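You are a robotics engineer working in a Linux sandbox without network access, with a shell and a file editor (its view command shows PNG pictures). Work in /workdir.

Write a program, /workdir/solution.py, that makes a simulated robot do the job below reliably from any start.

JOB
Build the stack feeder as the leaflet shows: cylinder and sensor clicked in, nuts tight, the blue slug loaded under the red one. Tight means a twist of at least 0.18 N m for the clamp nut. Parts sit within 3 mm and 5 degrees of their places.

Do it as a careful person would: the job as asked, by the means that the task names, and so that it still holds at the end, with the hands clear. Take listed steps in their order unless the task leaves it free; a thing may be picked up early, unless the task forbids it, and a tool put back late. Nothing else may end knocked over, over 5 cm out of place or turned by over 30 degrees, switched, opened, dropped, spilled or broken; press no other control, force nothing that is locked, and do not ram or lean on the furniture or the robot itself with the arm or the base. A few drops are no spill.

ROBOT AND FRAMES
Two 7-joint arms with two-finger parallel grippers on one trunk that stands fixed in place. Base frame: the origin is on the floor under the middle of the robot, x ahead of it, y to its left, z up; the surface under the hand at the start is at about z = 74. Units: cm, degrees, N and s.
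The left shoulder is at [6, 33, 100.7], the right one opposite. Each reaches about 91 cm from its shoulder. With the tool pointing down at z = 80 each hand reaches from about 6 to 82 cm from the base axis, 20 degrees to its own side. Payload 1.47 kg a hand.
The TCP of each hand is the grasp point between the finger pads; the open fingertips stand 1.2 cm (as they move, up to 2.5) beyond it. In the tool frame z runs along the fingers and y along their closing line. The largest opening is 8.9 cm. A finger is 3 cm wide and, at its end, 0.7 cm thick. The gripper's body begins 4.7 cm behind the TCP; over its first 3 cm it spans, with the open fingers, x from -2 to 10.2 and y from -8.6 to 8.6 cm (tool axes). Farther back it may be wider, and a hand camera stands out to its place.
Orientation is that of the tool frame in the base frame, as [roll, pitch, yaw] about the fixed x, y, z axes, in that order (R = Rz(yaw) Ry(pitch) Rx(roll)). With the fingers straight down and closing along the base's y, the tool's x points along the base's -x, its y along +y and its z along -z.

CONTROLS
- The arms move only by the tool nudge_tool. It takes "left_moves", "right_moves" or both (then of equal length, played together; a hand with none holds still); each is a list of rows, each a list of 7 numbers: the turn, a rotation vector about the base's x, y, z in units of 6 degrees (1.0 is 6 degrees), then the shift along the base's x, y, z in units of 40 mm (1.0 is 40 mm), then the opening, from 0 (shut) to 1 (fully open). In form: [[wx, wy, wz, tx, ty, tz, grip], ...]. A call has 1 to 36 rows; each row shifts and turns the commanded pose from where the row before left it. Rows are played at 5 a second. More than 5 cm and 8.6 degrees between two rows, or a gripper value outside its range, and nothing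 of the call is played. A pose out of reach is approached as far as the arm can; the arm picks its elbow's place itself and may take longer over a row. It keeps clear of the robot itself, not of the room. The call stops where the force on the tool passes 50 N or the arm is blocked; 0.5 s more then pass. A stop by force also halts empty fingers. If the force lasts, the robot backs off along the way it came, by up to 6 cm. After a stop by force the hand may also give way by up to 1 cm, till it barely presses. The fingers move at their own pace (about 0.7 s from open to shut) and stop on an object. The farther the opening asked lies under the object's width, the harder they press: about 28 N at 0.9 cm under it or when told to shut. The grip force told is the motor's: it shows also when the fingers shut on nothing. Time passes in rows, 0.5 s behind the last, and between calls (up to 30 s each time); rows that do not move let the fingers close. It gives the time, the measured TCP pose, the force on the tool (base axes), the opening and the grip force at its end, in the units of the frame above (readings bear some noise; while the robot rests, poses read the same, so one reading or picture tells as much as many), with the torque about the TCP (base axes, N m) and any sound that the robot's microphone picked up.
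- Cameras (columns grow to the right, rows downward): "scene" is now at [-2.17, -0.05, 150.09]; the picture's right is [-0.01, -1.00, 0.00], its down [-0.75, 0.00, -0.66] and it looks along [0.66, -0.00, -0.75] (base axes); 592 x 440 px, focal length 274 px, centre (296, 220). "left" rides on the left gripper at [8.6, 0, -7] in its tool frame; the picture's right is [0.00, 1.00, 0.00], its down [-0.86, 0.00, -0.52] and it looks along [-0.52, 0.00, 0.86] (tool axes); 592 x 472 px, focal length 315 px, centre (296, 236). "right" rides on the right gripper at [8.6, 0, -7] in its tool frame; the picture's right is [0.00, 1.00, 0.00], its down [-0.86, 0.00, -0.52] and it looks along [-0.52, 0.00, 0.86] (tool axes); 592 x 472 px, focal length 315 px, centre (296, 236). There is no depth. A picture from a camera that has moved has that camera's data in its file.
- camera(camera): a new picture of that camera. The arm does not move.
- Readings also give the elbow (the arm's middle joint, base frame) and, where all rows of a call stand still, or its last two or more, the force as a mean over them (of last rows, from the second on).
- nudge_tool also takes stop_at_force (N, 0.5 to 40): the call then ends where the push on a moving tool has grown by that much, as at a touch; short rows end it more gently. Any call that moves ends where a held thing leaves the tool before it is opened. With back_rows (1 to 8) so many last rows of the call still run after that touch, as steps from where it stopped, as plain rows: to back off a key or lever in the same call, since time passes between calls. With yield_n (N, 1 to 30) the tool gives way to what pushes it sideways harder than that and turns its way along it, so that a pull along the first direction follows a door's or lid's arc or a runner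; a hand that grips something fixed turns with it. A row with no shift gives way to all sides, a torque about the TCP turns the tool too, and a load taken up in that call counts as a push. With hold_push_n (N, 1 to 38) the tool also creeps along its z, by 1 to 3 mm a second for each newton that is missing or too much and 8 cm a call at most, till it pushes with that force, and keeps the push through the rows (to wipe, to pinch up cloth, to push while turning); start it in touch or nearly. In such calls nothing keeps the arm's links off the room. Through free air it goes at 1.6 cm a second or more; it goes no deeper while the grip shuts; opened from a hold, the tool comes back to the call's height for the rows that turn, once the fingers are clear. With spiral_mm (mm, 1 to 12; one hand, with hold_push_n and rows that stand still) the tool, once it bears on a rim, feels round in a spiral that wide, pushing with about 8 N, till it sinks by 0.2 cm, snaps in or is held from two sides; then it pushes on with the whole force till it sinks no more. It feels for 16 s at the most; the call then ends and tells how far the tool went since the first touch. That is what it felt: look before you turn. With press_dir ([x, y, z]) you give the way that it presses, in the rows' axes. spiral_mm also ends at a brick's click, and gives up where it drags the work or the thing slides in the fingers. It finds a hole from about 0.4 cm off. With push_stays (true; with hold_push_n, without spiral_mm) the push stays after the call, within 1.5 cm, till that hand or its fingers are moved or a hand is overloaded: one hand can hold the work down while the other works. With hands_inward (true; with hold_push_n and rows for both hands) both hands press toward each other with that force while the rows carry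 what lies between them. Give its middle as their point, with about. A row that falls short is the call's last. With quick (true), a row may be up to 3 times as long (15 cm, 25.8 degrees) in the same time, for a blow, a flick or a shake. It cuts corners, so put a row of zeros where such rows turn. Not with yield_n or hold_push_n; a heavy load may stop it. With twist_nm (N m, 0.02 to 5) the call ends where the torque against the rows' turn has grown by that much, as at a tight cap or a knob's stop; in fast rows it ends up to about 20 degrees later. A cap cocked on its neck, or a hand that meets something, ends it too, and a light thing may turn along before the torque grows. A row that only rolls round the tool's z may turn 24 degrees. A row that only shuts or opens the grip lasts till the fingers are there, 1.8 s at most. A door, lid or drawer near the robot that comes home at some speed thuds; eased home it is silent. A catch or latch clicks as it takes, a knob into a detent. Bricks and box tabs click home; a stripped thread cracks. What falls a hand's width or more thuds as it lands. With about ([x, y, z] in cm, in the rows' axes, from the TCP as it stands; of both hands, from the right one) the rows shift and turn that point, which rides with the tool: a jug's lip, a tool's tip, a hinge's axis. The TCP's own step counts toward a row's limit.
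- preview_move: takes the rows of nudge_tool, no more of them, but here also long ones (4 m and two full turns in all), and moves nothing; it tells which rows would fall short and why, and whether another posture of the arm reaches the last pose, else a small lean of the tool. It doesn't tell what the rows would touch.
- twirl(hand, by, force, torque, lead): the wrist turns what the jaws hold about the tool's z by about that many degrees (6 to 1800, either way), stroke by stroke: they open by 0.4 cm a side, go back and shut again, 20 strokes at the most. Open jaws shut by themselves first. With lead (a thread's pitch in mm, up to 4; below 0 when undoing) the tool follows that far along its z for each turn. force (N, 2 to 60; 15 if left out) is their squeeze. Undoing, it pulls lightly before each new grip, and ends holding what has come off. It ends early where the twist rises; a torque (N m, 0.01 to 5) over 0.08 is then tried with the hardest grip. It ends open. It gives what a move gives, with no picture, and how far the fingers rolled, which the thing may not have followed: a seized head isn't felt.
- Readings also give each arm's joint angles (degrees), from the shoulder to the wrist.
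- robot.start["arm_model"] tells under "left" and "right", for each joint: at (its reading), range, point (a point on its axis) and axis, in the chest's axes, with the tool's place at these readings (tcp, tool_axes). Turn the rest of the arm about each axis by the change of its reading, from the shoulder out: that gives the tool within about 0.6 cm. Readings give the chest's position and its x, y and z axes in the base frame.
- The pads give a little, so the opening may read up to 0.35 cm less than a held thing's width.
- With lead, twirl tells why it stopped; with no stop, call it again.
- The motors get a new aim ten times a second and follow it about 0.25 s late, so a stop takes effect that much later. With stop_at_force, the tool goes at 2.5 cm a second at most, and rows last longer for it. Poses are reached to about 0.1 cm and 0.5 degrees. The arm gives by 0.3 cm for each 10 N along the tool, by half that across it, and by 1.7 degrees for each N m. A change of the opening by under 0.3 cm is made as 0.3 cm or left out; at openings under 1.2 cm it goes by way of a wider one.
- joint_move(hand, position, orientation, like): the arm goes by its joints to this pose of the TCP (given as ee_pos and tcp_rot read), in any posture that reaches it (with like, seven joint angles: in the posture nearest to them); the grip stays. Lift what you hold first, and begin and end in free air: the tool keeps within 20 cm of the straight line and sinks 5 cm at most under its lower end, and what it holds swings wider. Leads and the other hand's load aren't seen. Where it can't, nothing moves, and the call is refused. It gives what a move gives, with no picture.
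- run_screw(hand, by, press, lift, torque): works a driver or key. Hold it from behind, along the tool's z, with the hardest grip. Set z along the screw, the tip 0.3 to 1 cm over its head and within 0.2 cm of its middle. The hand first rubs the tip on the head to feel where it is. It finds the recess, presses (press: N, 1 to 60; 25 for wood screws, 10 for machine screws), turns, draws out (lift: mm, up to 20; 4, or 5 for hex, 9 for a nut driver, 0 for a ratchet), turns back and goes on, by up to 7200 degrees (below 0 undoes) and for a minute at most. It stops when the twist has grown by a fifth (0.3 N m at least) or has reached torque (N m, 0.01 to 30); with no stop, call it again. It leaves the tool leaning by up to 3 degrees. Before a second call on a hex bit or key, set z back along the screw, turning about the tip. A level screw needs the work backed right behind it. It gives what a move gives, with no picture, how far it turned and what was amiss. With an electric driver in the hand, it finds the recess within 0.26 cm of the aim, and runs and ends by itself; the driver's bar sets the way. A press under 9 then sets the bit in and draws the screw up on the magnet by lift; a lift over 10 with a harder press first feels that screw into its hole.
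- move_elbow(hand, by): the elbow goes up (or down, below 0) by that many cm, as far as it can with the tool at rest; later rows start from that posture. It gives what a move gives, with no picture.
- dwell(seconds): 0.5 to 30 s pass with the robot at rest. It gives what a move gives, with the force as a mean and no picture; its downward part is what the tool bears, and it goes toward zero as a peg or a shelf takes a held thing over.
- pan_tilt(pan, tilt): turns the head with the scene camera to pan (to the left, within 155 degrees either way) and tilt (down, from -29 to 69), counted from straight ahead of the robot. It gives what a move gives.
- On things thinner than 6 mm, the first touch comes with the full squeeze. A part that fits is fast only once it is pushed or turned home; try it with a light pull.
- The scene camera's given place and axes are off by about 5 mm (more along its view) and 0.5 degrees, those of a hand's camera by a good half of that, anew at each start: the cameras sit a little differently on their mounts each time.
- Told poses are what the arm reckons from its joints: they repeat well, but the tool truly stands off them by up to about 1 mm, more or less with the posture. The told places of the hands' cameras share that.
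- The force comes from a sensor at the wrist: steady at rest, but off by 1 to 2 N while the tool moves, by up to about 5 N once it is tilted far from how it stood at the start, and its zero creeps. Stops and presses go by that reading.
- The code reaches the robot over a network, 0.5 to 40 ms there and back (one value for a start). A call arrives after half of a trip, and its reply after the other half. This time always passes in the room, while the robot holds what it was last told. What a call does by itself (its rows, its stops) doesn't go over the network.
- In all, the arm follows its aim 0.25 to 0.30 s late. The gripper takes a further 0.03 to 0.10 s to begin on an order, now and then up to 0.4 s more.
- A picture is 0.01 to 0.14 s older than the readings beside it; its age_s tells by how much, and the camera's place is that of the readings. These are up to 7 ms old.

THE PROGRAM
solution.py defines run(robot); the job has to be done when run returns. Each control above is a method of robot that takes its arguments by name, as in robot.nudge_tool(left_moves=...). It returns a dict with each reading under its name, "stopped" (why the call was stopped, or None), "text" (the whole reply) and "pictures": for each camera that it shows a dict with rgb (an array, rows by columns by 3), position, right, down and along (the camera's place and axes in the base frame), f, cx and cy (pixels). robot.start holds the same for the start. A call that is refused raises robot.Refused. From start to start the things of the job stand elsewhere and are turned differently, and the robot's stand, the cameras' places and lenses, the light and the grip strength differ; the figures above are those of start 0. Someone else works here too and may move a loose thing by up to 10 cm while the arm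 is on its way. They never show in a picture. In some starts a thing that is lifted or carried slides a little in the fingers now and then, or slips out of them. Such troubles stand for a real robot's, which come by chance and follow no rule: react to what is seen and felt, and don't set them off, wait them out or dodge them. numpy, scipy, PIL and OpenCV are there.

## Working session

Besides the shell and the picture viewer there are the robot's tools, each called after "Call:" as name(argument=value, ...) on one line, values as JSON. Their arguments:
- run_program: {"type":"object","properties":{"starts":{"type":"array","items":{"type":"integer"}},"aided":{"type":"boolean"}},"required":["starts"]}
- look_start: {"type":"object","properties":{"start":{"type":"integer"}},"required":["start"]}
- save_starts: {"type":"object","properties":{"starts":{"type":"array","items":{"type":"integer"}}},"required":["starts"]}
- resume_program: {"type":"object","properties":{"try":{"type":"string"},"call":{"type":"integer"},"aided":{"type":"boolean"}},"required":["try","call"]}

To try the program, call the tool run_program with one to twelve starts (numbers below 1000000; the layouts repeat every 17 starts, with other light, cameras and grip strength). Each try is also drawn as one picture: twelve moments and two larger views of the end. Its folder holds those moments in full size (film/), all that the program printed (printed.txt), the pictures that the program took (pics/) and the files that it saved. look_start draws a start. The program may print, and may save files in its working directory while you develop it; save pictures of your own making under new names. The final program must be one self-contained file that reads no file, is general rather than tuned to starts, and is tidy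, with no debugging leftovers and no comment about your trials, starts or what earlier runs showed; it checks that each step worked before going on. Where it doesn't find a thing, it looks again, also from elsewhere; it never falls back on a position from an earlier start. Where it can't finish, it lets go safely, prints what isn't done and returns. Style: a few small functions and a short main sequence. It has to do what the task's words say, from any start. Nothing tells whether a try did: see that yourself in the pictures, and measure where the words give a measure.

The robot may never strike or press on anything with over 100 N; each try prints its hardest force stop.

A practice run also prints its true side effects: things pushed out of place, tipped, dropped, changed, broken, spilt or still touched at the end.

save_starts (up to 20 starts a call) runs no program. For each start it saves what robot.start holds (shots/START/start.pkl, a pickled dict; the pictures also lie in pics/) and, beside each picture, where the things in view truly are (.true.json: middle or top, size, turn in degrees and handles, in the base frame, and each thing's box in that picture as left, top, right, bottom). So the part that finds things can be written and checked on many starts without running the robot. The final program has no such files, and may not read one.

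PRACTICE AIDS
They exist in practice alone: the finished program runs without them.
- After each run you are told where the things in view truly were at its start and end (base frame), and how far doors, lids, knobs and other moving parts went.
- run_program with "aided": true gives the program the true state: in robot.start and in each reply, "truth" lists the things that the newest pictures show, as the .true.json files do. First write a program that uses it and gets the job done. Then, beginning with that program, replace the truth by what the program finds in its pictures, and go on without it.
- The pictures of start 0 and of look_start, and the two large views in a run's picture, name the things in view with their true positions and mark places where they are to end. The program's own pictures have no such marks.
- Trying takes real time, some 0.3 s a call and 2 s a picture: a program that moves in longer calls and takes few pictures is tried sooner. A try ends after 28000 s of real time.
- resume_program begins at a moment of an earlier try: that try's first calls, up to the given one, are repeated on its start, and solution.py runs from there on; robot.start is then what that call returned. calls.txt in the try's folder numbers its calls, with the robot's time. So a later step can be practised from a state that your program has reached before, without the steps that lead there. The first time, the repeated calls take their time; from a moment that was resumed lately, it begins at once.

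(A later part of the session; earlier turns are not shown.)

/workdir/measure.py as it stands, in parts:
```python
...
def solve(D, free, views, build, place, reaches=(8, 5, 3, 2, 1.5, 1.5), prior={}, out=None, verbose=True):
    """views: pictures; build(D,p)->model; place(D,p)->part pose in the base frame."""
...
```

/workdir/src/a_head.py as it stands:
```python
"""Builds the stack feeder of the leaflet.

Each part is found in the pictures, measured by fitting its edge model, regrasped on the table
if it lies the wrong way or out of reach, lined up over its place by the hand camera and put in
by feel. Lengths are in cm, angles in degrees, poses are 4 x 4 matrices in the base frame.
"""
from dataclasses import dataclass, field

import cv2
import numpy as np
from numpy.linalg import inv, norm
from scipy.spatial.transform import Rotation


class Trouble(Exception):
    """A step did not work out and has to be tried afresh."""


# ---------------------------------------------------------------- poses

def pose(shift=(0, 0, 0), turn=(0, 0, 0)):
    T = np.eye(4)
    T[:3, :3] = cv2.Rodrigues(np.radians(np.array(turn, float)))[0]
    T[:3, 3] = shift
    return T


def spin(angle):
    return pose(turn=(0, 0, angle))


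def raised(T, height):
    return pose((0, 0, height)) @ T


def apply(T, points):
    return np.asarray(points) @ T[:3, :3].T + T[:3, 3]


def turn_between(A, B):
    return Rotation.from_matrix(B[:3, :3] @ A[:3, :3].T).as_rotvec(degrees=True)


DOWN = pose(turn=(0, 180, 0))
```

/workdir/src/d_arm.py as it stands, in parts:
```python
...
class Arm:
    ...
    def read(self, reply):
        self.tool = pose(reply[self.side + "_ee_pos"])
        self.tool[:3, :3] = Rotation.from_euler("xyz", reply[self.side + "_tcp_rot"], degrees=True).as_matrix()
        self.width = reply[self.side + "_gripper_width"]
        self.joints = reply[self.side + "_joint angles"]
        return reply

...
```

Call:
run_program(starts=[21,25], aided=true)

```text
start 21: the program ran to its end; ended at 158 s after 41 calls; force stops 0; side effects: none; picture: runs/009_start21/film.png
truly, at the start (base frame, cm): feed pusher middle [50.4, 34.8, 75.1], turned 80.0 degrees; tube bridge middle [52.6, -22.0, 76.3], turned -124.0 degrees; stack tube middle [70.8, -31.9, 79.0], turned -166.0 degrees; test slug middle [42.1, 9.2, 75.2], turned -137.0 degrees; test slug middle [40.2, -28.1, 75.2], turned -131.0 degrees; feed cylinder middle [56.0, 23.9, 75.3], turned 168.0 degrees; light sensor middle [46.1, 17.1, 74.8], turned -20.0 degrees; clamp nut middle [38.9, 20.1, 75.5], turned -13.0 degrees; clamp nut middle [40.1, -1.0, 75.5], turned -86.0 degrees; leaflet middle [83.6, 12.1, 87.3], turned -81.0 degrees
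truly, at the end (base frame, cm): feed pusher middle [50.4, 34.8, 75.1], turned 80.0 degrees; tube bridge middle [52.6, -22.0, 76.3], turned -124.0 degrees; stack tube middle [70.8, -31.9, 79.0], turned -166.0 degrees; test slug middle [42.1, 9.2, 75.2], turned -137.0 degrees; test slug middle [40.2, -28.1, 75.2], turned -131.0 degrees; feed cylinder middle [56.0, 23.9, 75.3], turned 168.0 degrees; light sensor middle [46.1, 17.1, 74.8], turned -20.0 degrees; clamp nut middle [38.9, 20.1, 75.5], turned -13.0 degrees; clamp nut middle [40.1, -1.0, 75.5], turned -86.0 degrees; camera tray middle [56.5, -54.5, 75.7], turned -90.0 degrees
[ 0.   0.1 -0.4] []
left [54. 26. 89.] 313 [-0. -0. -0.] 38 58.6 [64.1, 14.6, -59.5, 120.5, 15.9, 53.0, 120.3] [-0.35  0.4   0.07] [-0.1 -0.1 -0.1] []
left [45. 20. 89.] 312 [-0. -0. -0.] 5 60.0 [74.2, -11.1, -55.0, 137.2, -11.9, 49.6, 140.9] [-0.36  0.43  0.1 ] [-0.1 -0.2  0.1] []
left [43. 16. 89.] 48 [ 0. -0.  0.] 38 68.5 [115.0, -55.9, -77.5, 132.4, -56.6, 75.5, -89.7] [-0.34  0.31  0.12] [-0.3 -0.1  0. ] []
left [36. 19. 89.] 49 [ 0. -0.  0.] 4 69.7 [100.3, -61.8, -66.3, 147.1, -55.6, 77.9, -86.7] [-0.36  0.32  0.07] [-0.3 -0.3 -0.1] []
left [38. 23. 89.] 311 [-0. -0. -0.] 38 78.2 [50.7, -25.7, -33.2, 151.2, -17.4, 52.1, 144.9] [-0.32  0.44  0.08] [ 0.  -0.   0.1] []
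park left 83.5 [-28.0, -33.6, -0.9, 136.8, -0.4, 76.6, -89.9] [-4.49, 27.51, 128.0] [0.04 0.05 0.04] [-0.13 -0.18 -0.24]
right [58. -5. 93.] 20 [ 0. -0.  0.] 23 88.5 [12.4, 26.1, 19.7, 89.8, -9.3, 65.7, -154.1] [ 0.01 -0.06  0.02] [-0.   0.  -0.2] []
right [58. -5. 93.] 120 [-0.  0.  0.] 15 91.8 [23.6, 25.1, 5.6, 89.6, -2.6, 65.6, -58.6] [ 0.06 -0.11  0.09] [0.  0.1 0.1] []
right [58. -5. 93.] 220 [0. 0. 0.] 15 95.2 [34.8, 25.2, -8.2, 89.6, 3.9, 65.6, 37.5] [ 0.04 -0.11  0.05] [-0.1  0.1  0. ] []
right [58. -5. 93.] 320 [ 0. -0.  0.] 15 98.5 [46.1, 26.6, -22.5, 89.6, 11.0, 66.0, 132.8] [ 0.09 -0.15  0.07] [0.2 0.1 0.1] []
right [ 50. -20.  89.] 48 [-0. -0. -0.] 36 106.1 [15.6, 3.0, 0.3, 126.4, -0.1, 50.6, -132.7] [ 0.01 -0.12  0.31] [-0.1 -0.1  0.4] []
right [ 51. -25.  89.] 312 [ 0. -0.  0.] 38 114.6 [18.0, 3.3, -7.6, 126.1, 0.8, 50.7, 131.4] [ 0.08 -0.08  0.25] [0.2 0.1 0.2] []
right [ 69. -34.  93.] 313 [ 0. -0.  0.] 7 116.3 [11.5, 34.0, -17.6, 77.0, 10.6, 70.4, 126.9] [0.08 0.04 0.33] [ 0.2 -0.2  0.3] []
right [ 69. -30.  93.] 47 [-0. -0. -0.] 38 124.8 [-16.2, 35.7, 27.3, 76.7, -16.7, 71.3, -124.3] [ 0.17 -0.15  0.3 ] [-0.2 -0.2  0.3] []
right [ 38. -31.  89.] 311 [ 0. -0.  0.] 37 132.5 [-17.5, -23.7, 21.4, 151.5, 10.7, 51.4, 122.2] [ 0.19 -0.21  0.27] [-0.1  0.2  0.2] []
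right [ 38. -26.  89.] 49 [-0. -0. -0.] 38 141.0 [30.7, -23.9, -19.2, 151.9, -9.9, 51.3, -124.0] [ 0.06 -0.33  0.29] [-0.   0.1  0.1] []
right [40. -4. 89.] 312 [ 0. -0.  0.] 34 148.2 [19.4, 1.2, 20.8, 128.4, -0.5, 50.5, 132.1] [ 0.17 -0.13  0.36] [0.  0.1 0.3] []
right [37. -1. 89.] 48 [-0. -0. -0.] 38 156.7 [20.0, 1.0, 25.7, 128.8, -0.8, 50.4, -132.3] [ 0.07 -0.28  0.33] [-0.2  0.   0.3] []
park right 158.5 [-28.4, -33.7, -0.7, 136.9, -0.2, 76.6, -89.8] [-4.5, -27.4, 128.01] [-0.06 -0.01  0.03] [ 0.13 -0.18 -0.16]

start 25: the program ran to its end; ended at 146 s after 40 calls; force stops 0; side effects: none; picture: runs/009_start25/film.png
truly, at the start (base frame, cm): feed pusher middle [48.7, 12.1, 75.1], turned -153.0 degrees; tube bridge middle [60.5, -24.9, 76.3], turned 102.0 degrees; stack tube middle [49.2, -18.5, 79.0], turned 94.0 degrees; test slug middle [47.8, -26.5, 75.2], turned -56.0 degrees; test slug middle [48.4, -6.4, 75.2], turned 159.0 degrees; feed cylinder middle [72.7, 21.0, 75.3], turned 50.0 degrees; light sensor middle [48.8, 5.3, 74.8], turned 39.0 degrees; clamp nut middle [54.4, 1.5, 75.5], turned -30.0 degrees; clamp nut middle [71.1, -19.0, 75.5], turned -24.0 degrees
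truly, at the end (base frame, cm): feed pusher middle [48.7, 12.1, 75.1], turned -153.0 degrees; tube bridge middle [60.5, -24.9, 76.3], turned 102.0 degrees; stack tube middle [49.2, -18.5, 79.0], turned 94.0 degrees; test slug middle [47.8, -26.5, 75.2], turned -56.0 degrees; test slug middle [48.4, -6.4, 75.2], turned 159.0 degrees; feed cylinder middle [72.7, 21.0, 75.3], turned 50.0 degrees; light sensor middle [48.8, 5.3, 74.8], turned 39.0 degrees; clamp nut middle [54.4, 1.5, 75.5], turned -30.0 degrees; clamp nut middle [71.1, -19.0, 75.5], turned -24.0 degrees; camera tray middle [61.5, -54.5, 75.7], turned -90.0 degrees
08.1] [0.1 0.2 0.1] [ 0.2 -0.1 -0.2] []
left [46.  5. 89.] 47 [ 0. -0.  0.] 37 51.9 [65.8, 10.5, -32.0, 119.0, 7.0, 52.2, -138.0] [0.33 0.1  0.17] [ 0.  -0.1 -0.1] []
left [51.  1. 89.] 47 [ 0. -0.  0.] 3 52.8 [62.9, 24.3, -32.2, 101.9, 15.0, 58.2, -143.4] [0.32 0.13 0.11] [ 0.1  0.1 -0.2] []
left [54.  4. 89.] 313 [-0. -0. -0.] 38 61.3 [88.0, 50.1, -76.9, 99.4, 50.8, 73.7, 101.2] [0.19 0.24 0.15] [ 0.2 -0.3  0.1] []
park left 65.7 [-28.2, -33.8, -0.7, 137.1, -0.3, 76.5, -89.4] [-4.59, 27.41, 127.99] [ 0.   -0.04 -0.02] [ 0.01 -0.22  0.27]
right [58. -5. 93.] 20 [ 0. -0.  0.] 23 70.7 [12.6, 26.2, 19.5, 89.7, -9.4, 65.7, -154.1] [ 0.08 -0.07  0.05] [-0.1 -0.1 -0.1] []
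right [58. -5. 93.] 120 [-0.  0.  0.] 15 74.0 [23.7, 25.2, 5.5, 89.5, -2.4, 65.6, -58.6] [ 0.05 -0.1   0.06] [ 0.1  0.3 -0.1] []
right [58. -5. 93.] 220 [0. 0. 0.] 15 77.3 [34.9, 25.3, -8.3, 89.5, 3.7, 65.6, 37.6] [ 0.07 -0.13  0.09] [-0.2  0.   0. ] []
right [58. -5. 93.] 320 [ 0. -0.  0.] 15 80.7 [46.1, 26.7, -22.5, 89.3, 11.0, 66.2, 133.0] [ 0.13 -0.09  0.14] [0.  0.1 0. ] []
right [ 58. -23.  89.] 47 [-0. -0. -0.] 36 88.2 [6.1, 15.9, 5.0, 109.5, -1.7, 54.9, -132.0] [-0.03 -0.11  0.27] [-0.   0.3  0.4] []
right [ 59. -27.  89.] 313 [ 0. -0.  0.] 38 96.7 [33.2, 18.1, -29.8, 109.3, 10.9, 55.3, 124.9] [ 0.13 -0.12  0.29] [ 0.2 -0.1  0.1] []
right [ 48. -21.  93.] 312 [ 0. -0.  0.] 5 98.2 [41.8, -4.7, -25.7, 127.6, -2.4, 56.7, 134.1] [ 0.06 -0.07  0.22] [-0. -0. -0.] []
right [ 47. -17.  93.] 48 [-0. -0. -0.] 38 106.7 [55.9, -5.4, -33.9, 128.0, -3.6, 56.4, -129.5] [-0.01 -0.04  0.23] [ 0.1 -0.2  0.1] []
right [ 45. -25.  89.] 48 [-0. -0. -0.] 4 107.9 [49.7, -9.1, -37.3, 137.9, -7.1, 49.4, -126.8] [-0.08 -0.03  0.26] [ 0.2 -0.1  0.3] []
right [ 46. -29.  89.] 312 [ 0. -0.  0.] 38 116.4 [28.5, -7.6, -22.2, 137.7, -3.8, 49.3, 135.2] [0.04 0.08 0.3 ] [ 0.  -0.1 -0.1] []
right [48. -9. 89.] 312 [ 0. -0.  0.] 7 118.1 [38.7, 7.3, -9.4, 121.0, 1.7, 51.9, 131.2] [0.14 0.14 0.31] [0.1 0.2 0. ] []
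right [45. -6. 89.] 48 [-0. -0. -0.] 38 126.6 [23.1, 7.4, 12.0, 121.1, -1.8, 51.5, -131.2] [0.08 0.29 0.26] [ 0.2 -0.   0.3] []
right [ 69. -22.  89.] 313 [ 0. -0.  0.] 41 135.8 [32.2, 43.7, -33.4, 73.0, 24.1, 70.3, 120.9] [0.13 0.34 0.22] [ 0.2  0.1 -0. ] []
right [ 69. -17.  89.] 47 [-0. -0. -0.] 37 143.6 [4.5, 40.3, 15.1, 73.1, -10.7, 67.8, -127.5] [0.26 0.57 0.24] [-0.2 -0.1  0.5] []
park right 145.9 [-28.3, -33.6, -0.8, 136.8, -0.2, 76.8, -89.8] [-4.49, -27.4, 128.0] [-0.03 -0.01  0.03] [ 0.17 -0.1  -0.04]
```

```bash
cd /workdir && cat > src/b_shapes.py <<'E'


# ---------------------------------------------------------------- shapes

def prism(outline, low, high, axis=2):
    """A convex solid: its face planes, and samples of its edges with direction and both face normals."""
    count, up = len(outline), np.eye(3)[axis]
    foot, head = (np.roll(np.c_[outline, np.full(count, z)], axis + 1, 1) for z in (low, high))
    sides = np.cross(np.roll(foot, -1, 0) - foot, up)
    sides /= norm(sides, axis=1, keepdims=True)
    samples = []
    for i in range(count):
        edges = [(head[i - 1], head[i], sides[i - 1], up, False)]
        if high - low > 0.03:
            edges += [(foot[i - 1], foot[i], sides[i - 1], -up, False),
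                      (foot[i], head[i], sides[i - 1], sides[i], count > 4)]
        for a, b, face, other_face, smooth in edges:
            pieces = int(norm(b - a) / 0.273) + 1
            samples += [[*(a + (k + 0.5) / pieces * (b - a)), *((b - a) / pieces), *face, *other_face, smooth]
                        for k in range(pieces)]
    planes = np.vstack([np.c_[sides, (sides * foot).sum(1)], [*up, high], [*-up, -low]])
    return planes, np.array(samples)


def box(x, y, z):
    """Each extent is a pair of limits or a half width."""
    (x0, x1), (y0, y1), (z0, z1) = (sorted(v) if np.ndim(v) else (-v, v) for v in (x, y, z))
    return prism(np.array([(x0, y0), (x1, y0), (x1, y1), (x0, y1)]), z0, z1)


def rod(radius, span, at=(0, 0), axis=2):
    angles = np.linspace(0, 2 * np.pi, 32 if radius > 0.8 else 16, endpoint=False)
    radius *= 1 + angles[1] ** 2 / 12
    return prism(radius * np.c_[np.cos(angles), np.sin(angles)] + at, *span, axis)


def both(solid):
    """The solid for the side -1 and for the side +1."""
    return solid(-1), solid(1)


class Shape:
    def __init__(self, *solids):
        self.solids = [planes for planes, _ in solids]
        self.points = np.vstack([samples[:, :3] for _, samples in solids])
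        self.edges = np.vstack([samples for _, samples in solids])
        touching = sum((self.points @ p[:, :3].T - p[:, 3]).max(1) < 0.004 for p in self.solids)
        self.edges = self.edges[touching == 1]

    def entry(self, eye, points):
        """At which share of the way from the eye to each point the shape is met; inf where it is not."""
        first = np.full(len(points), np.inf)
        for planes in self.solids:
            start = (planes[:, :3] @ eye - planes[:, 3] + 0.004)[:, None]
            slope = planes[:, :3] @ (points - eye).T + 1e-12
            share = -start / slope
            enters, leaves = np.where(slope < 0, share, 0).max(0), np.where(slope > 0, share, np.inf).min(0)
            first = np.where(enters < leaves, np.minimum(first, enters), first)
        return first

    def seen_from(self, eye):
        sight = eye - self.edges[:, :3]
        one, other = ((self.edges[:, k:k + 3] * sight).sum(1) > 0 for k in (6, 9))
        edges = self.edges[np.where(self.edges[:, 12] > 0, one ^ other, one | other)]
        return edges[self.entry(eye, edges[:, :3]) >= 1]


def finger_length(opening):
    """How far the fingertips stand beyond the TCP."""
    return np.sqrt(5.3 ** 2 - (opening / 2 - 1) ** 2) - 2.81


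@cache
def hand_shape(opening):
    tip, pad = finger_length(opening), opening / 2
    links = [(0, 0.72, 0, 3.75), (0.7, 1.2, 1.55, 3.75), (0.3, 2, 3.7, 5.7), (1, 3.6, 5.2, 7), (2, 4.9, 6.6, 8.6)]
    return Shape(*(box(1.55, (side * (pad + inner), side * (pad + outer)), (tip - near, tip - far))
                   for side in (-1, 1) for inner, outer, near, far in links),
                 box(2, 5, (-4.7, -8)), box((-5.8, 3.8), 5, (-8, -15)), box((3.8, 11), 1.5, (-6.6, -10)),
                 box(5, 5, (-15, -30)))


PLATE = Shape(
    box(14.5, 6, (-1.2, 0)), box((-10.82, -0.77), (-4.77, -3.61), (0, 0.02)),
    box((-11.84, -2.76), 1.25, (0, 0.15)), box((-1.4, -1.05), 1.9, (0, 0.55)),
    box((11.91, 12.91), (3.4, 4.2), (0, 1.5)),
    *both(lambda s: rod(0.3, (0, 4.4), (7.2, 4.2 * s))),
    *both(lambda s: box((-7.3 + 4.61 * s, -7.3 + 4.82 * s), 0.88, (0, 0.72))),
    *(box(x, (2.07 * s, 2.49 * s), (0, 0.85)) for x in ((-1.39, 4.15), (10.23, 13.98)) for s in (-1, 1)),
    *(box(x, (1.37 * s, 1.62 * s), (0, 1.14)) for x in ((-11.55, -10.44), (-4.16, -3.05)) for s in (-1, 1)))
PUSHER = Shape(
    box((-1.5, 3), 2, (0, 2.2)), box((-3, -1.5), 2, (0, 0.65)),
    *both(lambda s: box((-3, -2.1), (0.4 * s, 2 * s), (0.65, 2.2))),
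    *both(lambda s: box((-2.1, -1.5), (0.8 * s, 2 * s), (0.65, 2.2))))
CYLINDER = Shape(
    rod(1.1, (-2.9, 2.9), axis=0), rod(0.25, (4.5, 7.4), axis=0), rod(0.68, (7.4, 7.7), axis=0),
    *both(lambda s: box((2.9 * s, 4.5 * s), 1.3, 1.3)), *both(lambda s: rod(0.43, (1.3, 2.25), (3.7 * s, 0))))
SENSOR = Shape(box(1, 0.8, (0, 4)), box(0.53, 0.42, (-0.04, 0)), box(1.01, 0.81, (1.38, 1.42)),
               box(0.6, (-0.84, -0.8), (1.8, 3.5)))
BRIDGE = Shape(
    box(2.8, 5.4, (2.7, 3.5)), rod(2.8, (3.5, 4.7)), rod(2.45, (4.7, 4.72)),
    *both(lambda s: box(2.8, (2.1 * s, 5.4 * s), (0, 2.7))), *both(lambda s: rod(0.34, (3.5, 3.52), (0, 4.2 * s))))
NUT = Shape(rod(1.3, (1.8, 3)), rod(0.72, (0.25, 1.8)), rod(0.95, (0, 0.25)), rod(0.32, (3, 3.02)))
TUBE = Shape(rod(2.4, (0, 10)))
SLUG = Shape(rod(2, (0, 2.5)))
E
sed -i 's/^from dataclasses import dataclass, field/from dataclasses import dataclass, field\nfrom functools import cache, cached_property/' src/a_head.py
cat > dev.py <<'E'
import glob, pickle, time, json, sys
import numpy as np
np.set_printoptions(precision=2, suppress=True, linewidth=200)
for _f in sorted(glob.glob('/workdir/src/*.py')): exec(compile(open(_f).read(), _f, 'exec'))
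def sets():
    for f in sorted(glob.glob('/workdir/runs/00[567]_*/data.pkl')):
        d, th, c = pickle.load(open(f, 'rb')); yield f.split('/')[-2], d, th, c
def sheet(ims, out, W=1800):
    rows = []; row = []
    for im in ims:
        if sum(i.shape[1] for i in row) + im.shape[1] > W and row: rows.append(row); row = []
        row.append(im)
    rows.append(row); S = np.zeros((sum(max(i.shape[0] for i in r) for r in rows), W, 3), 'u1'); y = 0
    for r in rows:
        x = 0
        for i in r: S[y:y + i.shape[0], x:x + i.shape[1]] = i[:, :W - x]; x += i.shape[1]
        y += max(i.shape[0] for i in r)
    cv2.imwrite(out, S[..., ::-1])
E
cat > t_col.py <<'E'
from dev import *
from collections import defaultdict
acc = defaultdict(list)
for name, d, th, c in sets():
    for k, p in d.items():
        if k.startswith('cal') or k == 'scene2': continue
        rgb = cv2.GaussianBlur(p['rgb'].astype('f4'), (0, 0), .7)
        R = np.c_[p['right'], p['down'], p['along']]
        def pr(P):
            q = (np.asarray(P) - p['position']) @ R; return q[..., :2] / q[..., 2:] * p['f'] + (p['cx'] - .5, p['cy'] - .5), q[..., 2]
        g = np.mgrid[40:80:1., -35:35:1., 74:75].reshape(3, -1).T; uv, z = pr(g); ok = (z > 1) & (uv > 0).all(1) & (uv[:, 0] < 591) & (uv[:, 1] < rgb.shape[0] - 1)
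        s = rgb[uv[ok, 1].astype(int), uv[ok, 0].astype(int)]; b = s.min(1); white = np.median(s[b > np.percentile(b, 60)], 0)
        cam = 'scene' if k == 'scene' else 'hand'
        acc[cam, 'white'].append(white)
        for t in (th if k == 'scene' else [p['thing']]):
            if t['name'] in ('leaflet',): continue
            P = np.array(t['centre']) + np.mgrid[-.4:.5:.4, -.4:.5:.4, 0:1].reshape(3, -1).T
            if t['name'] == 'tube bridge': P = P + 4 * np.array([-np.sin(np.radians(t['yaw'])), np.cos(np.radians(t['yaw'])), 0])
            uv, _ = pr(P); uv = uv.round().astype(int)
            if (uv < 0).any() or (uv[:, 0] > 590).any() or (uv[:, 1] > 438).any(): continue
            v = np.median(rgb[uv[:, 1], uv[:, 0]], 0) / white
            n = t['name'] + ('' if t['name'] != 'test slug' else ' red' if v[0] > v[2] else ' blue')
            acc[cam, n].append(v)
for k, v in sorted(acc.items()):
    v = np.array(v); ch = v / v.sum(1, keepdims=True)
    print(k, len(v), 'rgb', np.median(v, 0), 'max', np.percentile(v.max(1), (0, 100)), 'chroma lo', ch.min(0), 'hi', ch.max(0))
    hsv = cv2.cvtColor(v[None].astype('f4'), cv2.COLOR_RGB2HSV)[0]; h = (hsv[:, 0] + 60) % 360 - 60
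    print('        hue', h.min().round(), h.max().round(), 'sat', hsv[:, 1].min().round(2), hsv[:, 1].max().round(2))
E
python3 t_col.py
```

```text
('hand', 'clamp nut') 58 rgb [0.26 0.26 0.31] max [0.26 0.39] chroma lo [0.3  0.31 0.35] hi [0.33 0.33 0.39]
        hue 227.0 247.0 sat 0.07 0.22
('hand', 'feed cylinder') 29 rgb [0.6  0.61 0.64] max [0.58 0.89] chroma lo [0.31 0.32 0.34] hi [0.33 0.33 0.36]
        hue 207.0 247.0 sat 0.04 0.14
('hand', 'feed pusher') 29 rgb [0.79 0.69 0.49] max [0.69 0.92] chroma lo [0.4  0.34 0.23] hi [0.41 0.35 0.26]
        hue 37.0 39.0 sat 0.35 0.44
('hand', 'light sensor') 29 rgb [0.97 0.78 0.29] max [0.86 1.1 ] chroma lo [0.46 0.37 0.13] hi [0.49 0.39 0.17]
        hue 41.0 43.0 sat 0.62 0.74
('hand', 'stack tube') 29 rgb [0.36 0.6  0.38] max [0.55 0.7 ] chroma lo [0.19 0.42 0.26] hi [0.29 0.55 0.3 ]
        hue 121.0 136.0 sat 0.31 0.66
('hand', 'test slug blue') 29 rgb [0.26 0.46 0.8 ] max [0.69 0.93] chroma lo [0.15 0.3  0.47] hi [0.23 0.31 0.55]
        hue 217.0 220.0 sat 0.52 0.72
('hand', 'test slug red') 29 rgb [0.82 0.24 0.34] max [0.66 0.99] chroma lo [0.49 0.16 0.23] hi [0.61 0.25 0.27]
        hue -11.0 -5.0 sat 0.5 0.74
('hand', 'tube bridge') 29 rgb [0.92 0.38 0.32] max [0.71 1.3 ] chroma lo [0.55 0.22 0.18] hi [0.6  0.25 0.21]
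        hue 4.0 9.0 sat 0.62 0.7
('hand', 'white') 261 rgb [151.99 150.02 149.35] max [114.82 190.46] chroma lo [0.32 0.33 0.3 ] hi [0.37 0.34 0.35]
        hue -57.0 262.0 sat 0.0 0.19
('scene', 'camera tray') 15 rgb [0.41 0.42 0.48] max [0.43 0.51] chroma lo [0.31 0.32 0.36] hi [0.32 0.33 0.37]
        hue 224.0 235.0 sat 0.1 0.15
('scene', 'clamp nut') 30 rgb [0.27 0.28 0.31] max [0.21 0.84] chroma lo [0.31 0.31 0.32] hi [0.35 0.34 0.38]
        hue -36.0 257.0 sat 0.0 0.2
('scene', 'feed cylinder') 15 rgb [0.63 0.65 0.7 ] max [0.53 0.83] chroma lo [0.31 0.32 0.34] hi [0.33 0.33 0.36]
        hue 212.0 230.0 sat 0.03 0.14
('scene', 'feed pusher') 15 rgb [0.85 0.73 0.49] max [0.7  0.89] chroma lo [0.39 0.35 0.23] hi [0.42 0.35 0.26]
        hue 38.0 41.0 sat 0.35 0.44
('scene', 'light sensor') 15 rgb [0.91 0.78 0.33] max [0.71 1.02] chroma lo [0.35 0.33 0.13] hi [0.49 0.39 0.32]
        hue 25.0 51.0 sat 0.08 0.74
('scene', 'stack tube') 15 rgb [0.29 0.63 0.31] max [0.57 0.67] chroma lo [0.18 0.47 0.22] hi [0.26 0.58 0.28]
        hue 115.0 128.0 sat 0.45 0.69
('scene', 'test slug blue') 15 rgb [0.27 0.5  0.87] max [0.61 0.96] chroma lo [0.15 0.29 0.5 ] hi [0.2  0.31 0.55]
        hue 216.0 221.0 sat 0.61 0.73
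('scene', 'test slug red') 15 rgb [0.9  0.27 0.36] max [0.75 1.  ] chroma lo [0.54 0.15 0.22] hi [0.62 0.2  0.26]
        hue -11.0 -7.0 sat 0.63 0.75
('scene', 'tube bridge') 15 rgb [1.06 0.43 0.3 ] max [0.72 1.15] chroma lo [0.55 0.22 0.16] hi [0.62 0.25 0.2 ]
        hue 3.0 11.0 sat 0.63 0.75
('scene', 'white') 15 rgb [172.13 164.52 159.32] max [129.95 212.55] chroma lo [0.32 0.33 0.32] hi [0.35 0.34 0.35]
        hue -39.0 255.0 sat 0.01 0.11
```

```bash
cd /workdir && cat > src/c_vision.py <<'E'


# ---------------------------------------------------------------- pictures

COLOURS = {  # hue, saturation and brightness, with the table as white
    "tan": ((26, 52), (0.25, 0.54), (0.3, 2)), "yellow": ((28, 60), (0.54, 1), (0.3, 2)),
    "orange": ((-2, 22), (0.35, 1), (0.3, 2)), "red": ((-25, -2), (0.35, 1), (0.3, 2)),
    "green": ((90, 165), (0.2, 1), (0.15, 2)), "blue": ((200, 235), (0.4, 1), (0.35, 2)),
    "black": ((-60, 300), (0, 0.4), (0, 0.46)), "silver": ((-60, 300), (0, 0.25), (0.4, 0.8))}


def grid(x, y, step, z):
    rows, columns = np.meshgrid(np.arange(x[0], x[1] + 1e-6, step), np.arange(y[0], y[1] + 1e-6, step), indexing="ij")
    return np.stack([rows, columns, np.full_like(rows, z)], -1)


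def sample(image, pixels):
    return cv2.remap(image, pixels.astype("f4"), None, cv2.INTER_LINEAR, borderMode=cv2.BORDER_REPLICATE)


class Picture:
    def __init__(self, shot, correction=np.eye(4)):
        self.told = pose(shot["position"])
        self.told[:3, :3] = Rotation.from_matrix(np.c_[shot["right"], shot["down"], shot["along"]]).as_matrix()
        self.pose = self.told @ correction
        self.focal, self.centre = shot["f"], np.array([shot["cx"], shot["cy"]]) - 0.5
        self.screens = []  # shapes, with their poses, that hide what is behind them
        self.image = cv2.GaussianBlur(shot["rgb"].astype("f4"), (0, 0), 0.7)
        pixels = self.project(grid((30, 95), (-50, 50), 1, TABLE))
        table = sample(self.image, pixels)[self.inside(pixels)]
        self.image /= np.median(table[table.min(1) >= np.percentile(table.min(1), 65)], 0)

    def project(self, points):
        local = apply(inv(self.pose), points)
        return local[..., :2] * (self.focal / np.maximum(local[..., 2:], 1e-3)) + self.centre

    def inside(self, pixels):
        return ((pixels > 3) & (pixels < np.array(self.image.shape[1::-1]) - 4)).all(-1)

    def hidden(self, points, screens=None, beyond=1):
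        """Which points lie behind a screen, or with a large `beyond`, on any line of sight to one."""
        hidden = np.zeros(len(points), bool)
        for shape, T in self.screens if screens is None else screens:
            hidden |= shape.entry(apply(inv(T), self.pose[:3, 3]), apply(inv(T), points)) < beyond
        return hidden

    @cached_property
    def masks(self):
        hsv = cv2.cvtColor(self.image, cv2.COLOR_RGB2HSV)
        hsv[..., 0] = (hsv[..., 0] + 60) % 360 - 60
        return {name: (cv2.inRange(hsv, *zip(*np.array(limits, float))) / 255).astype("f4")
                for name, limits in COLOURS.items()}

    def share(self, colour, points):
        """The share of the points in view that show the colour."""
        pixels = self.project(points[~self.hidden(points)])
        pixels = pixels[self.inside(pixels)]
        return sample(self.masks[colour], pixels[None]).mean() if len(pixels) else 0

    @cached_property
    def edge_maps(self):
        """For eight directions, how clear an edge of that direction lies near each pixel."""
        dx, dy = (cv2.Sobel(self.image, -1, *order, scale=1 / 8) for order in ((1, 0), (0, 1)))
        maps = []
        for angle in np.arange(8) * np.pi / 8:
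            across = norm(dx * np.cos(angle) + dy * np.sin(angle), axis=2)
            along = norm(dy * np.cos(angle) - dx * np.sin(angle), axis=2)
            clear = np.clip((across - 1.5 * along - 0.01) / 0.04, 0, 1).astype("f4")
            maps.append(cv2.GaussianBlur(cv2.dilate(clear, np.ones((3, 3))), (0, 0), 1.2))
        return np.array(maps)

    def outline(self, shape, T):
        """The shape's edge samples in view: their points, pixels, normals in the picture and weights."""
        edges = shape.seen_from(apply(inv(T), self.pose[:3, 3]))
        points = apply(T, edges[:, :3])
        pixels = self.project(points)
        tangents = self.project(apply(T, edges[:, :3] + edges[:, 3:6])) - pixels
        lengths = norm(tangents, axis=1) + 1e-9
        keep = self.inside(pixels) & ~self.hidden(points)
        normals = tangents[:, ::-1] * (-1, 1) / lengths[:, None]
        return edges[keep, :3], pixels[keep], normals[keep], np.minimum(lengths[keep] / 4, 1)

    def nearest_edges(self, pixels, normals, reach):
        """How far along each normal the nearest edge lies, and how clear it is."""
        steps = np.arange(-reach - 1, reach + 1.01, 0.5)
        lines = pixels[:, None] + normals[:, None] * steps[:, None]
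        aside = normals[:, None, ::-1] * (-1, 1)
        profiles = sum(sample(self.image, lines + k * aside) for k in (-1, 0, 1)) / 3
        slopes = norm(profiles[:, 2:] - profiles[:, :-2], axis=2)
        before, here, after, steps = slopes[:, :-2], slopes[:, 1:-1], slopes[:, 2:], steps[2:-2]
        peaks = (here >= before) & (here > after)
        best = np.arange(len(pixels)), (np.sqrt(here) * peaks * np.exp(-(steps / reach) ** 2 / 2)).argmax(1)
        bend = np.minimum(before - 2 * here + after, -1e-6)
        offsets = steps + np.clip((before - after) / bend, -1, 1) / 4
        return offsets[best], np.clip((here[best] - 0.012) / 0.04, 0, 1) * peaks[best]


def adjust(sights, spread, reaches):
    """Finds the unknowns that lay the shapes' edges onto those in the pictures.

    A sight is a picture, a shape and a function from the unknowns to the shape's pose. Also returns
    how much edge was found where it should be, and how much was looked for.
    """
    x, prior = np.zeros(len(spread)), np.diag(1 / np.square(spread))
    for reach in reaches:
        rows = []
        for picture, shape, place in sights:
            points, pixels, normals, weights = picture.outline(shape, place(x))
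            if len(points):
                slopes = [((picture.project(apply(place(x + dx), points)) - pixels) * normals).sum(1) * 1e3
                          for dx in np.eye(len(x)) / 1e3]
                rows.append(np.c_[(*picture.nearest_edges(pixels, normals, reach), weights, *slopes)])
        if not rows:
            return x, 0, 1
        rows = np.vstack(rows)
        (offsets, clear, weights), slopes, step = rows[:, :3].T, rows[:, 3:], np.zeros(len(x))
        for _ in range(6):
            trust = weights * clear / (1 + ((offsets - slopes @ step) / (0.3 * reach)) ** 2)
            step = np.linalg.solve((slopes.T * trust) @ slopes + prior, (slopes.T * trust) @ offsets - prior @ x)
        x = x + step
    return x, (weights * np.sqrt(clear) * np.exp(-((offsets - slopes @ step) / 1.3) ** 2)).sum(), weights.sum()


LEVEL = (1, 1, 0.05, 0.2, 0.2, 10)  # how unsure the pose of a thing on the table is
Fit = namedtuple("Fit", "pose support score")


def fit(shape, T, pictures, spread=LEVEL, reaches=(6, 4, 2.5, 2), pivot=None):
    pivot = pose(T[:3, 3]) if pivot is None else pivot
    arm = inv(pivot) @ T

    def place(x):
        return pivot @ pose(x[:3], x[3:]) @ arm

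    x, found, sought = adjust([(picture, shape, place) for picture in pictures], spread, reaches)
    return Fit(place(x), found / sought, found - 0.45 * sought)


def search(shape, poses, pictures, radius, step):
    """Slides the shape level from each of the poses; returns the best place for each, and its score."""
    shifts = grid((-radius, radius), (-radius, radius), step, 0).reshape(-1, 3)
    found = []
    for T in poses:
        scores = np.zeros(len(shifts))
        for picture in pictures:
            points, _, normals, weights = picture.outline(shape, T)
            stride = len(points) // 70 + 1
            pixels = picture.project(apply(T, points[::stride]) + shifts[:, None]).round().astype(int)
            columns, rows = np.moveaxis(np.clip(pixels, 0, np.array(picture.image.shape[1::-1]) - 1), 2, 0)
            ways = np.round(np.arctan2(*normals[::stride].T[::-1]) * 8 / np.pi).astype(int) % 8
            scores += (picture.edge_maps[ways, rows, columns] - 0.3) @ weights[::stride] * stride
        found.append((scores.max(), pose(shifts[scores.argmax()]) @ T))
    return sorted(found, key=lambda item: -item[0])


def best_fit(shape, poses, pictures, radius, step, count, spread=LEVEL):
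    """Fits the most promising of the poses that differ from each other, and returns the best fit."""
    starts = []
    for _, T in search(shape, poses, pictures, radius, step):
        if len(starts) < count and all(norm(turn_between(T, other)) > 25 for other in starts):
            starts.append(T)
    return max((fit(shape, T, pictures, spread) for T in starts), key=lambda found: found.score)


def calibrate(pictures, plate):
    """From views of the plate all round: how the camera sits on its mount, and the plate's pose."""
    def moved(x):
        return pose(plate[:3, 3]) @ pose(x[6:9], x[9:]) @ pose(-plate[:3, 3]) @ plate

    def seen_by(picture):
        return lambda x: picture.pose @ inv(picture.pose @ pose(x[:3], x[3:6])) @ moved(x)

    x, found, sought = adjust([(picture, PLATE, seen_by(picture)) for picture in pictures],
                              (0.5,) * 6 + (2, 2, 0.2, 0.2, 0.2, 3), (10, 7, 4, 3, 2, 2))
    return pose(x[:3], x[3:6]), Fit(moved(x), found / sought, found - 0.45 * sought)
E
sed -i 's/^from dataclasses import dataclass, field/from collections import namedtuple\nfrom dataclasses import dataclass, field/' src/a_head.py
cat >> src/a_head.py <<'E'
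TABLE = 74
E
cat > t_cal.py <<'E'
from dev import *
out = {}
for name, d, th, c in sets():
    t0 = time.time()
    sc = Picture(d['scene'])
    poses = [pose((65, 0, 75.2)) @ spin(a) for a in range(-120, -59, 4)]
    f = best_fit(PLATE, poses, [sc], 22, .6, 1)
    s = f'{name} scene {f.pose[:3,3]} {turn_between(np.eye(4), f.pose)[2]:.1f} {f.support:.2f} {time.time()-t0:.1f}s'
    for side in ('left', 'right'):
        ps = [Picture(d[f'cal_{side}_{u}']) for u in (20, 120, 220, 320)]
        for p, u in zip(ps, (20, 120, 220, 320)): p.screens = [(hand_shape(8.9), d[f'cal_{side}_{u}']['tool'])]
        g = best_fit(PLATE, [f.pose], ps, 3, .2, 1)
        fix, h = calibrate(ps, g.pose)
        out[name, side] = fix, h.pose
        s += f'\n    {side} fix {fix[:3,3]} {turn_between(np.eye(4), fix)} plate {h.pose[:3,3]} {turn_between(spin(-90), h.pose)} {h.support:.2f} {time.time()-t0:.1f}s'
    print(s)
pickle.dump(out, open('cal.pkl', 'wb'))
E
python3 t_cal.py
```

```text
005_start18 scene [70.41 -0.34 75.2 ] -90.1 0.85 0.4s
    left fix [0. 0. 0.] [0. 0. 0.] plate [67.41 -3.34 75.2 ] [-0.01 -0.04 -0.1 ] 0.00 0.8s
    right fix [0. 0. 0.] [0. 0. 0.] plate [67.41 -3.34 75.2 ] [-0.01 -0.04 -0.1 ] 0.00 1.2s
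006_start17 scene [65.27  4.42 75.2 ] -90.2 0.79 0.4s
    left fix [0. 0. 0.] [0. 0. 0.] plate [62.27  1.42 75.2 ] [ 0.   -0.04 -0.2 ] 0.00 0.8s
    right fix [0. 0. 0.] [0. 0. 0.] plate [62.27  1.42 75.2 ] [ 0.   -0.04 -0.2 ] 0.00 1.2s
006_start19 scene [60.19  0.25 75.2 ] -90.9 0.79 0.4s
    left fix [0. 0. 0.] [0. 0. 0.] plate [57.19 -2.75 75.2 ] [-0.   -0.02 -0.86] 0.00 0.8s
    right fix [0. 0. 0.] [0. 0. 0.] plate [57.19 -2.75 75.2 ] [-0.   -0.02 -0.86] 0.00 1.2s
006_start20 scene [63.49 -4.3  75.19] -90.3 0.73 0.4s
    left fix [0. 0. 0.] [0. 0. 0.] plate [60.49 -7.3  75.19] [ 0.   0.  -0.3] 0.00 0.8s
    right fix [0. 0. 0.] [0. 0. 0.] plate [60.49 -7.3  75.19] [ 0.   0.  -0.3] 0.00 1.2s
006_start21 scene [61.08  0.19 75.2 ] -91.3 0.79 0.4s
    left fix [0. 0. 0.] [0. 0. 0.] plate [58.08 -2.81 75.2 ] [ 0.   -0.03 -1.25] 0.00 0.8s
    right fix [0. 0. 0.] [0. 0. 0.] plate [58.08 -2.81 75.2 ] [ 0.   -0.03 -1.25] 0.00 1.2s
006_start22 scene [65.29 10.45 75.21] -90.5 0.82 0.4s
    left fix [0. 0. 0.] [0. 0. 0.] plate [62.29  7.45 75.21] [ 0.02 -0.   -0.51] 0.00 0.8s
    right fix [0. 0. 0.] [0. 0. 0.] plate [62.29  7.45 75.21] [ 0.02 -0.   -0.51] 0.00 1.1s
006_start23 scene [63.63  0.53 75.19] -90.4 0.79 0.4s
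    left fix [0. 0. 0.] [0. 0. 0.] plate [60.63 -2.47 75.19] [ 0.01  0.03 -0.44] 0.00 0.8s
    right fix [0. 0. 0.] [0. 0. 0.] plate [60.63 -2.47 75.19] [ 0.01  0.03 -0.44] 0.00 1.2s
006_start24 scene [59.61 10.86 75.2 ] -90.3 0.76 0.4s
    left fix [0. 0. 0.] [0. 0. 0.] plate [56.61  7.86 75.2 ] [-0.01 -0.03 -0.27] 0.00 0.8s
    right fix [0. 0. 0.] [0. 0. 0.] plate [56.61  7.86 75.2 ] [-0.01 -0.03 -0.27] 0.00 1.2s
006_start25 scene [64.63  1.58 75.2 ] -90.6 0.79 0.4s
    left fix [0. 0. 0.] [0. 0. 0.] plate [61.63 -1.42 75.2 ] [ 0.01 -0.02 -0.58] 0.00 0.8s
    right fix [0. 0. 0.] [0. 0. 0.] plate [61.63 -1.42 75.2 ] [ 0.01 -0.02 -0.58] 0.00 1.2s
007_start26 scene [63.64 10.12 75.19] -90.5 0.77 0.4s
    left fix [0. 0. 0.] [0. 0. 0.] plate [60.64  7.12 75.19] [-0.02  0.01 -0.5 ] 0.00 0.8s
    right fix [0. 0. 0.] [0. 0. 0.] plate [60.64  7.12 75.19] [-0.02  0.01 -0.5 ] 0.00 1.3s
007_start27 scene [69.02 -5.93 75.19] -90.8 0.77 0.4s
    left fix [0. 0. 0.] [0. 0. 0.] plate [66.02 -8.93 75.19] [ 0.   -0.01 -0.79] 0.00 0.8s
    right fix [0. 0. 0.] [0. 0. 0.] plate [66.02 -8.93 75.19] [ 0.   -0.01 -0.79] 0.00 1.3s
007_start29 scene [63.93 -0.01 75.19] -90.3 0.79 0.4s
    left fix [0. 0. 0.] [0. 0. 0.] plate [60.93 -3.01 75.19] [-0.01 -0.02 -0.31] 0.00 0.9s
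    right fix [0. 0. 0.] [0. 0. 0.] plate [60.93 -3.01 75.19] [-0.01 -0.02 -0.31] 0.00 1.3s
007_start31 scene [64.51 -5.64 75.2 ] -90.3 0.78 0.4s
    left fix [0. 0. 0.] [0. 0. 0.] plate [61.51 -8.64 75.2 ] [-0.   -0.03 -0.28] 0.00 0.9s
    right fix [0. 0. 0.] [0. 0. 0.] plate [61.51 -8.64 75.2 ] [-0.   -0.03 -0.28] 0.00 1.3s
007_start32 scene [58.17  4.39 75.19] -90.5 0.76 0.4s
    left fix [0. 0. 0.] [0. 0. 0.] plate [55.17  1.39 75.19] [-0.02  0.01 -0.55] 0.00 0.9s
    right fix [0. 0. 0.] [0. 0. 0.] plate [55.17  1.39 75.19] [-0.02  0.01 -0.55] 0.00 1.3s
007_start33 scene [69.72 10.12 75.19] -90.6 0.77 0.4s
    left fix [0. 0. 0.] [0. 0. 0.] plate [66.72  7.12 75.19] [-0.02 -0.01 -0.58] 0.00 0.9s
    right fix [0. 0. 0.] [0. 0. 0.] plate [66.72  7.12 75.19] [-0.02 -0.01 -0.58] 0.00 1.3s
```

```bash
cd /workdir && sed -i 's/first = np.where(enters < leaves, /first = np.where((enters > 0) \& (enters < leaves), /' src/b_shapes.py && python3 t_cal.py
```

```text
005_start18 scene [70.41 -0.34 75.2 ] -90.1 0.85 0.4s
    left fix [-0.1  -0.12 -0.6 ] [0.08 0.19 0.45] plate [69.51  0.16 75.51] [ 0.02  0.34 -0.42] 0.81 1.1s
    right fix [-0.02  0.06 -0.14] [ 0.15 -0.03 -0.05] plate [69.45  0.24 75.25] [0.04 0.15 0.33] 0.86 1.6s
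006_start17 scene [65.27  4.42 75.2 ] -90.2 0.79 0.4s
    left fix [-0.31 -0.18  0.22] [-0.2   0.1  -0.08] plate [64.43  5.22 75.  ] [-0.07 -0.08  0.13] 0.83 1.0s
    right fix [0.24 0.08 0.16] [ 0.03 -0.06  0.21] plate [64.38  5.07 75.17] [-0.29  0.15 -0.26] 0.85 1.5s
006_start19 scene [60.19  0.25 75.2 ] -90.9 0.79 0.4s
    left fix [0.09 0.01 0.09] [ 0.09 -0.04 -0.17] plate [59.44  0.18 74.68] [-0.08  0.02 -0.1 ] 0.82 0.9s
    right fix [ 0.19  0.1  -0.15] [ 0.09  0.2  -0.33] plate [59.36  0.19 75.31] [0.1  0.17 0.74] 0.80 1.5s
006_start20 scene [63.49 -4.3  75.19] -90.3 0.73 0.4s
    left fix [ 0.11 -0.04 -0.27] [-0.03 -0.26  0.19] plate [64.47 -4.88 75.16] [0.09 0.17 0.  ] 0.83 1.0s
    right fix [0.11 0.   0.65] [-0.24 -0.01 -0.17] plate [64.44 -4.74 75.01] [ 0.12 -0.2   0.2 ] 0.86 1.5s
006_start21 scene [61.08  0.19 75.2 ] -91.3 0.79 0.4s
    left fix [-0.21  0.03 -0.28] [-0.06 -0.06  0.05] plate [59.55  0.3  75.46] [-0.05 -0.09  0.05] 0.87 0.9s
    right fix [-0.11 -0.06  0.54] [-0.22  0.   -0.14] plate [59.58  0.3  75.13] [ 0.01 -0.27  0.12] 0.78 1.4s
006_start22 scene [65.29 10.45 75.21] -90.5 0.82 0.4s
    left fix [ 0.03 -0.26 -0.29] [-0.1   0.01  0.08] plate [64.42  9.99 75.53] [-0.19 -0.17 -0.25] 0.85 0.9s
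    right fix [ 0.16 -0.13  0.08] [-0.28 -0.2  -0.11] plate [64.5  10.2  75.07] [ 0.04 -0.13  0.1 ] 0.87 1.4s
006_start23 scene [63.63  0.53 75.19] -90.4 0.79 0.4s
    left fix [-0.05 -0.04  0.49] [-0.07 -0.04 -0.02] plate [64.47  0.15 75.16] [ 0.07 -0.26 -0.35] 0.83 0.9s
    right fix [-0.21  0.04 -0.12] [ 0.04 -0.08 -0.02] plate [64.49  0.21 74.49] [ 0.08  0.18 -0.06] 0.85 1.5s
006_start24 scene [59.61 10.86 75.2 ] -90.3 0.76 0.4s
    left fix [-0.38 -0.06 -0.12] [ 0.16  0.63 -0.29] plate [59.43 10.19 75.19] [-0.03  0.02  0.51] 0.81 1.0s
    right fix [-0.05 -0.31 -0.39] [-0.21 -0.02  0.31] plate [59.4  10.14 75.  ] [-0.04  0.37 -0.22] 0.76 1.6s
006_start25 scene [64.63  1.58 75.2 ] -90.6 0.79 0.4s
    left fix [-0.08 -0.16  0.43] [-0.48  0.01  0.1 ] plate [64.38  0.19 75.2 ] [-0.09 -0.24 -0.02] 0.85 1.0s
    right fix [ 0.01 -0.12  0.23] [-0.26 -0.1  -0.15] plate [64.43  0.24 74.9 ] [ 0.05  0.03 -0.07] 0.85 1.6s
007_start26 scene [63.64 10.12 75.19] -90.5 0.77 0.4s
    left fix [ 0.02 -0.11  0.49] [-0.16  0.15  0.1 ] plate [64.53 10.29 74.95] [-0.1  -0.02  0.07] 0.85 1.0s
    right fix [ 0.35 -0.03 -0.24] [ 0.12  0.17 -0.02] plate [64.45 10.26 75.28] [-0.14  0.16  0.08] 0.83 1.6s
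007_start27 scene [69.02 -5.93 75.19] -90.8 0.77 0.4s
    left fix [ 0.01 -0.02  0.2 ] [-0.13  0.05  0.23] plate [69.47 -4.97 74.9 ] [-0.05 -0.18 -0.43] 0.80 1.0s
    right fix [-0.02 -0.14 -0.38] [-0.08 -0.09 -0.2 ] plate [69.52 -4.8  75.29] [ 0.13 -0.13 -0.26] 0.76 1.6s
007_start29 scene [63.93 -0.01 75.19] -90.3 0.79 0.4s
    left fix [ 0.09 -0.06  0.03] [-0.08  0.25 -0.14] plate [64.55  0.16 75.02] [-0.09 -0.05  0.17] 0.84 1.1s
    right fix [ 0.14 -0.18 -0.2 ] [-0.36  0.09 -0.09] plate [64.54  0.12 75.38] [-0.01 -0.06 -0.28] 0.85 1.6s
007_start31 scene [64.51 -5.64 75.2 ] -90.3 0.78 0.4s
    left fix [-0.07 -0.01  0.23] [ 0.02  0.1  -0.05] plate [64.54 -4.81 75.25] [-0.01  0.01 -0.14] 0.87 1.0s
    right fix [ 0.28 -0.04  0.53] [-0.03  0.03  0.01] plate [64.43 -4.69 75.33] [ 0.09 -0.11  0.34] 0.85 1.5s
007_start32 scene [58.17  4.39 75.19] -90.5 0.76 0.4s
    left fix [ 0.03  0.02 -0.12] [ 0.09 -0.05 -0.01] plate [59.46  5.13 75.5 ] [-0.03  0.18 -0.14] 0.86 1.0s
    right fix [-0.5   0.11  0.46] [ 0.24  0.01 -0.23] plate [59.46  5.22 75.18] [ 0.15  0.09 -0.07] 0.77 1.5s
007_start33 scene [69.72 10.12 75.19] -90.6 0.77 0.4s
    left fix [0.49 0.02 0.11] [-0.21  0.13  0.09] plate [69.42 10.17 75.09] [ 0.18 -0.02 -0.08] 0.87 0.9s
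    right fix [ 0.14 -0.04  0.1 ] [-0.1   0.21  0.18] plate [69.43 10.27 74.97] [ 0.26 -0.01 -0.  ] 0.86 1.5s
```

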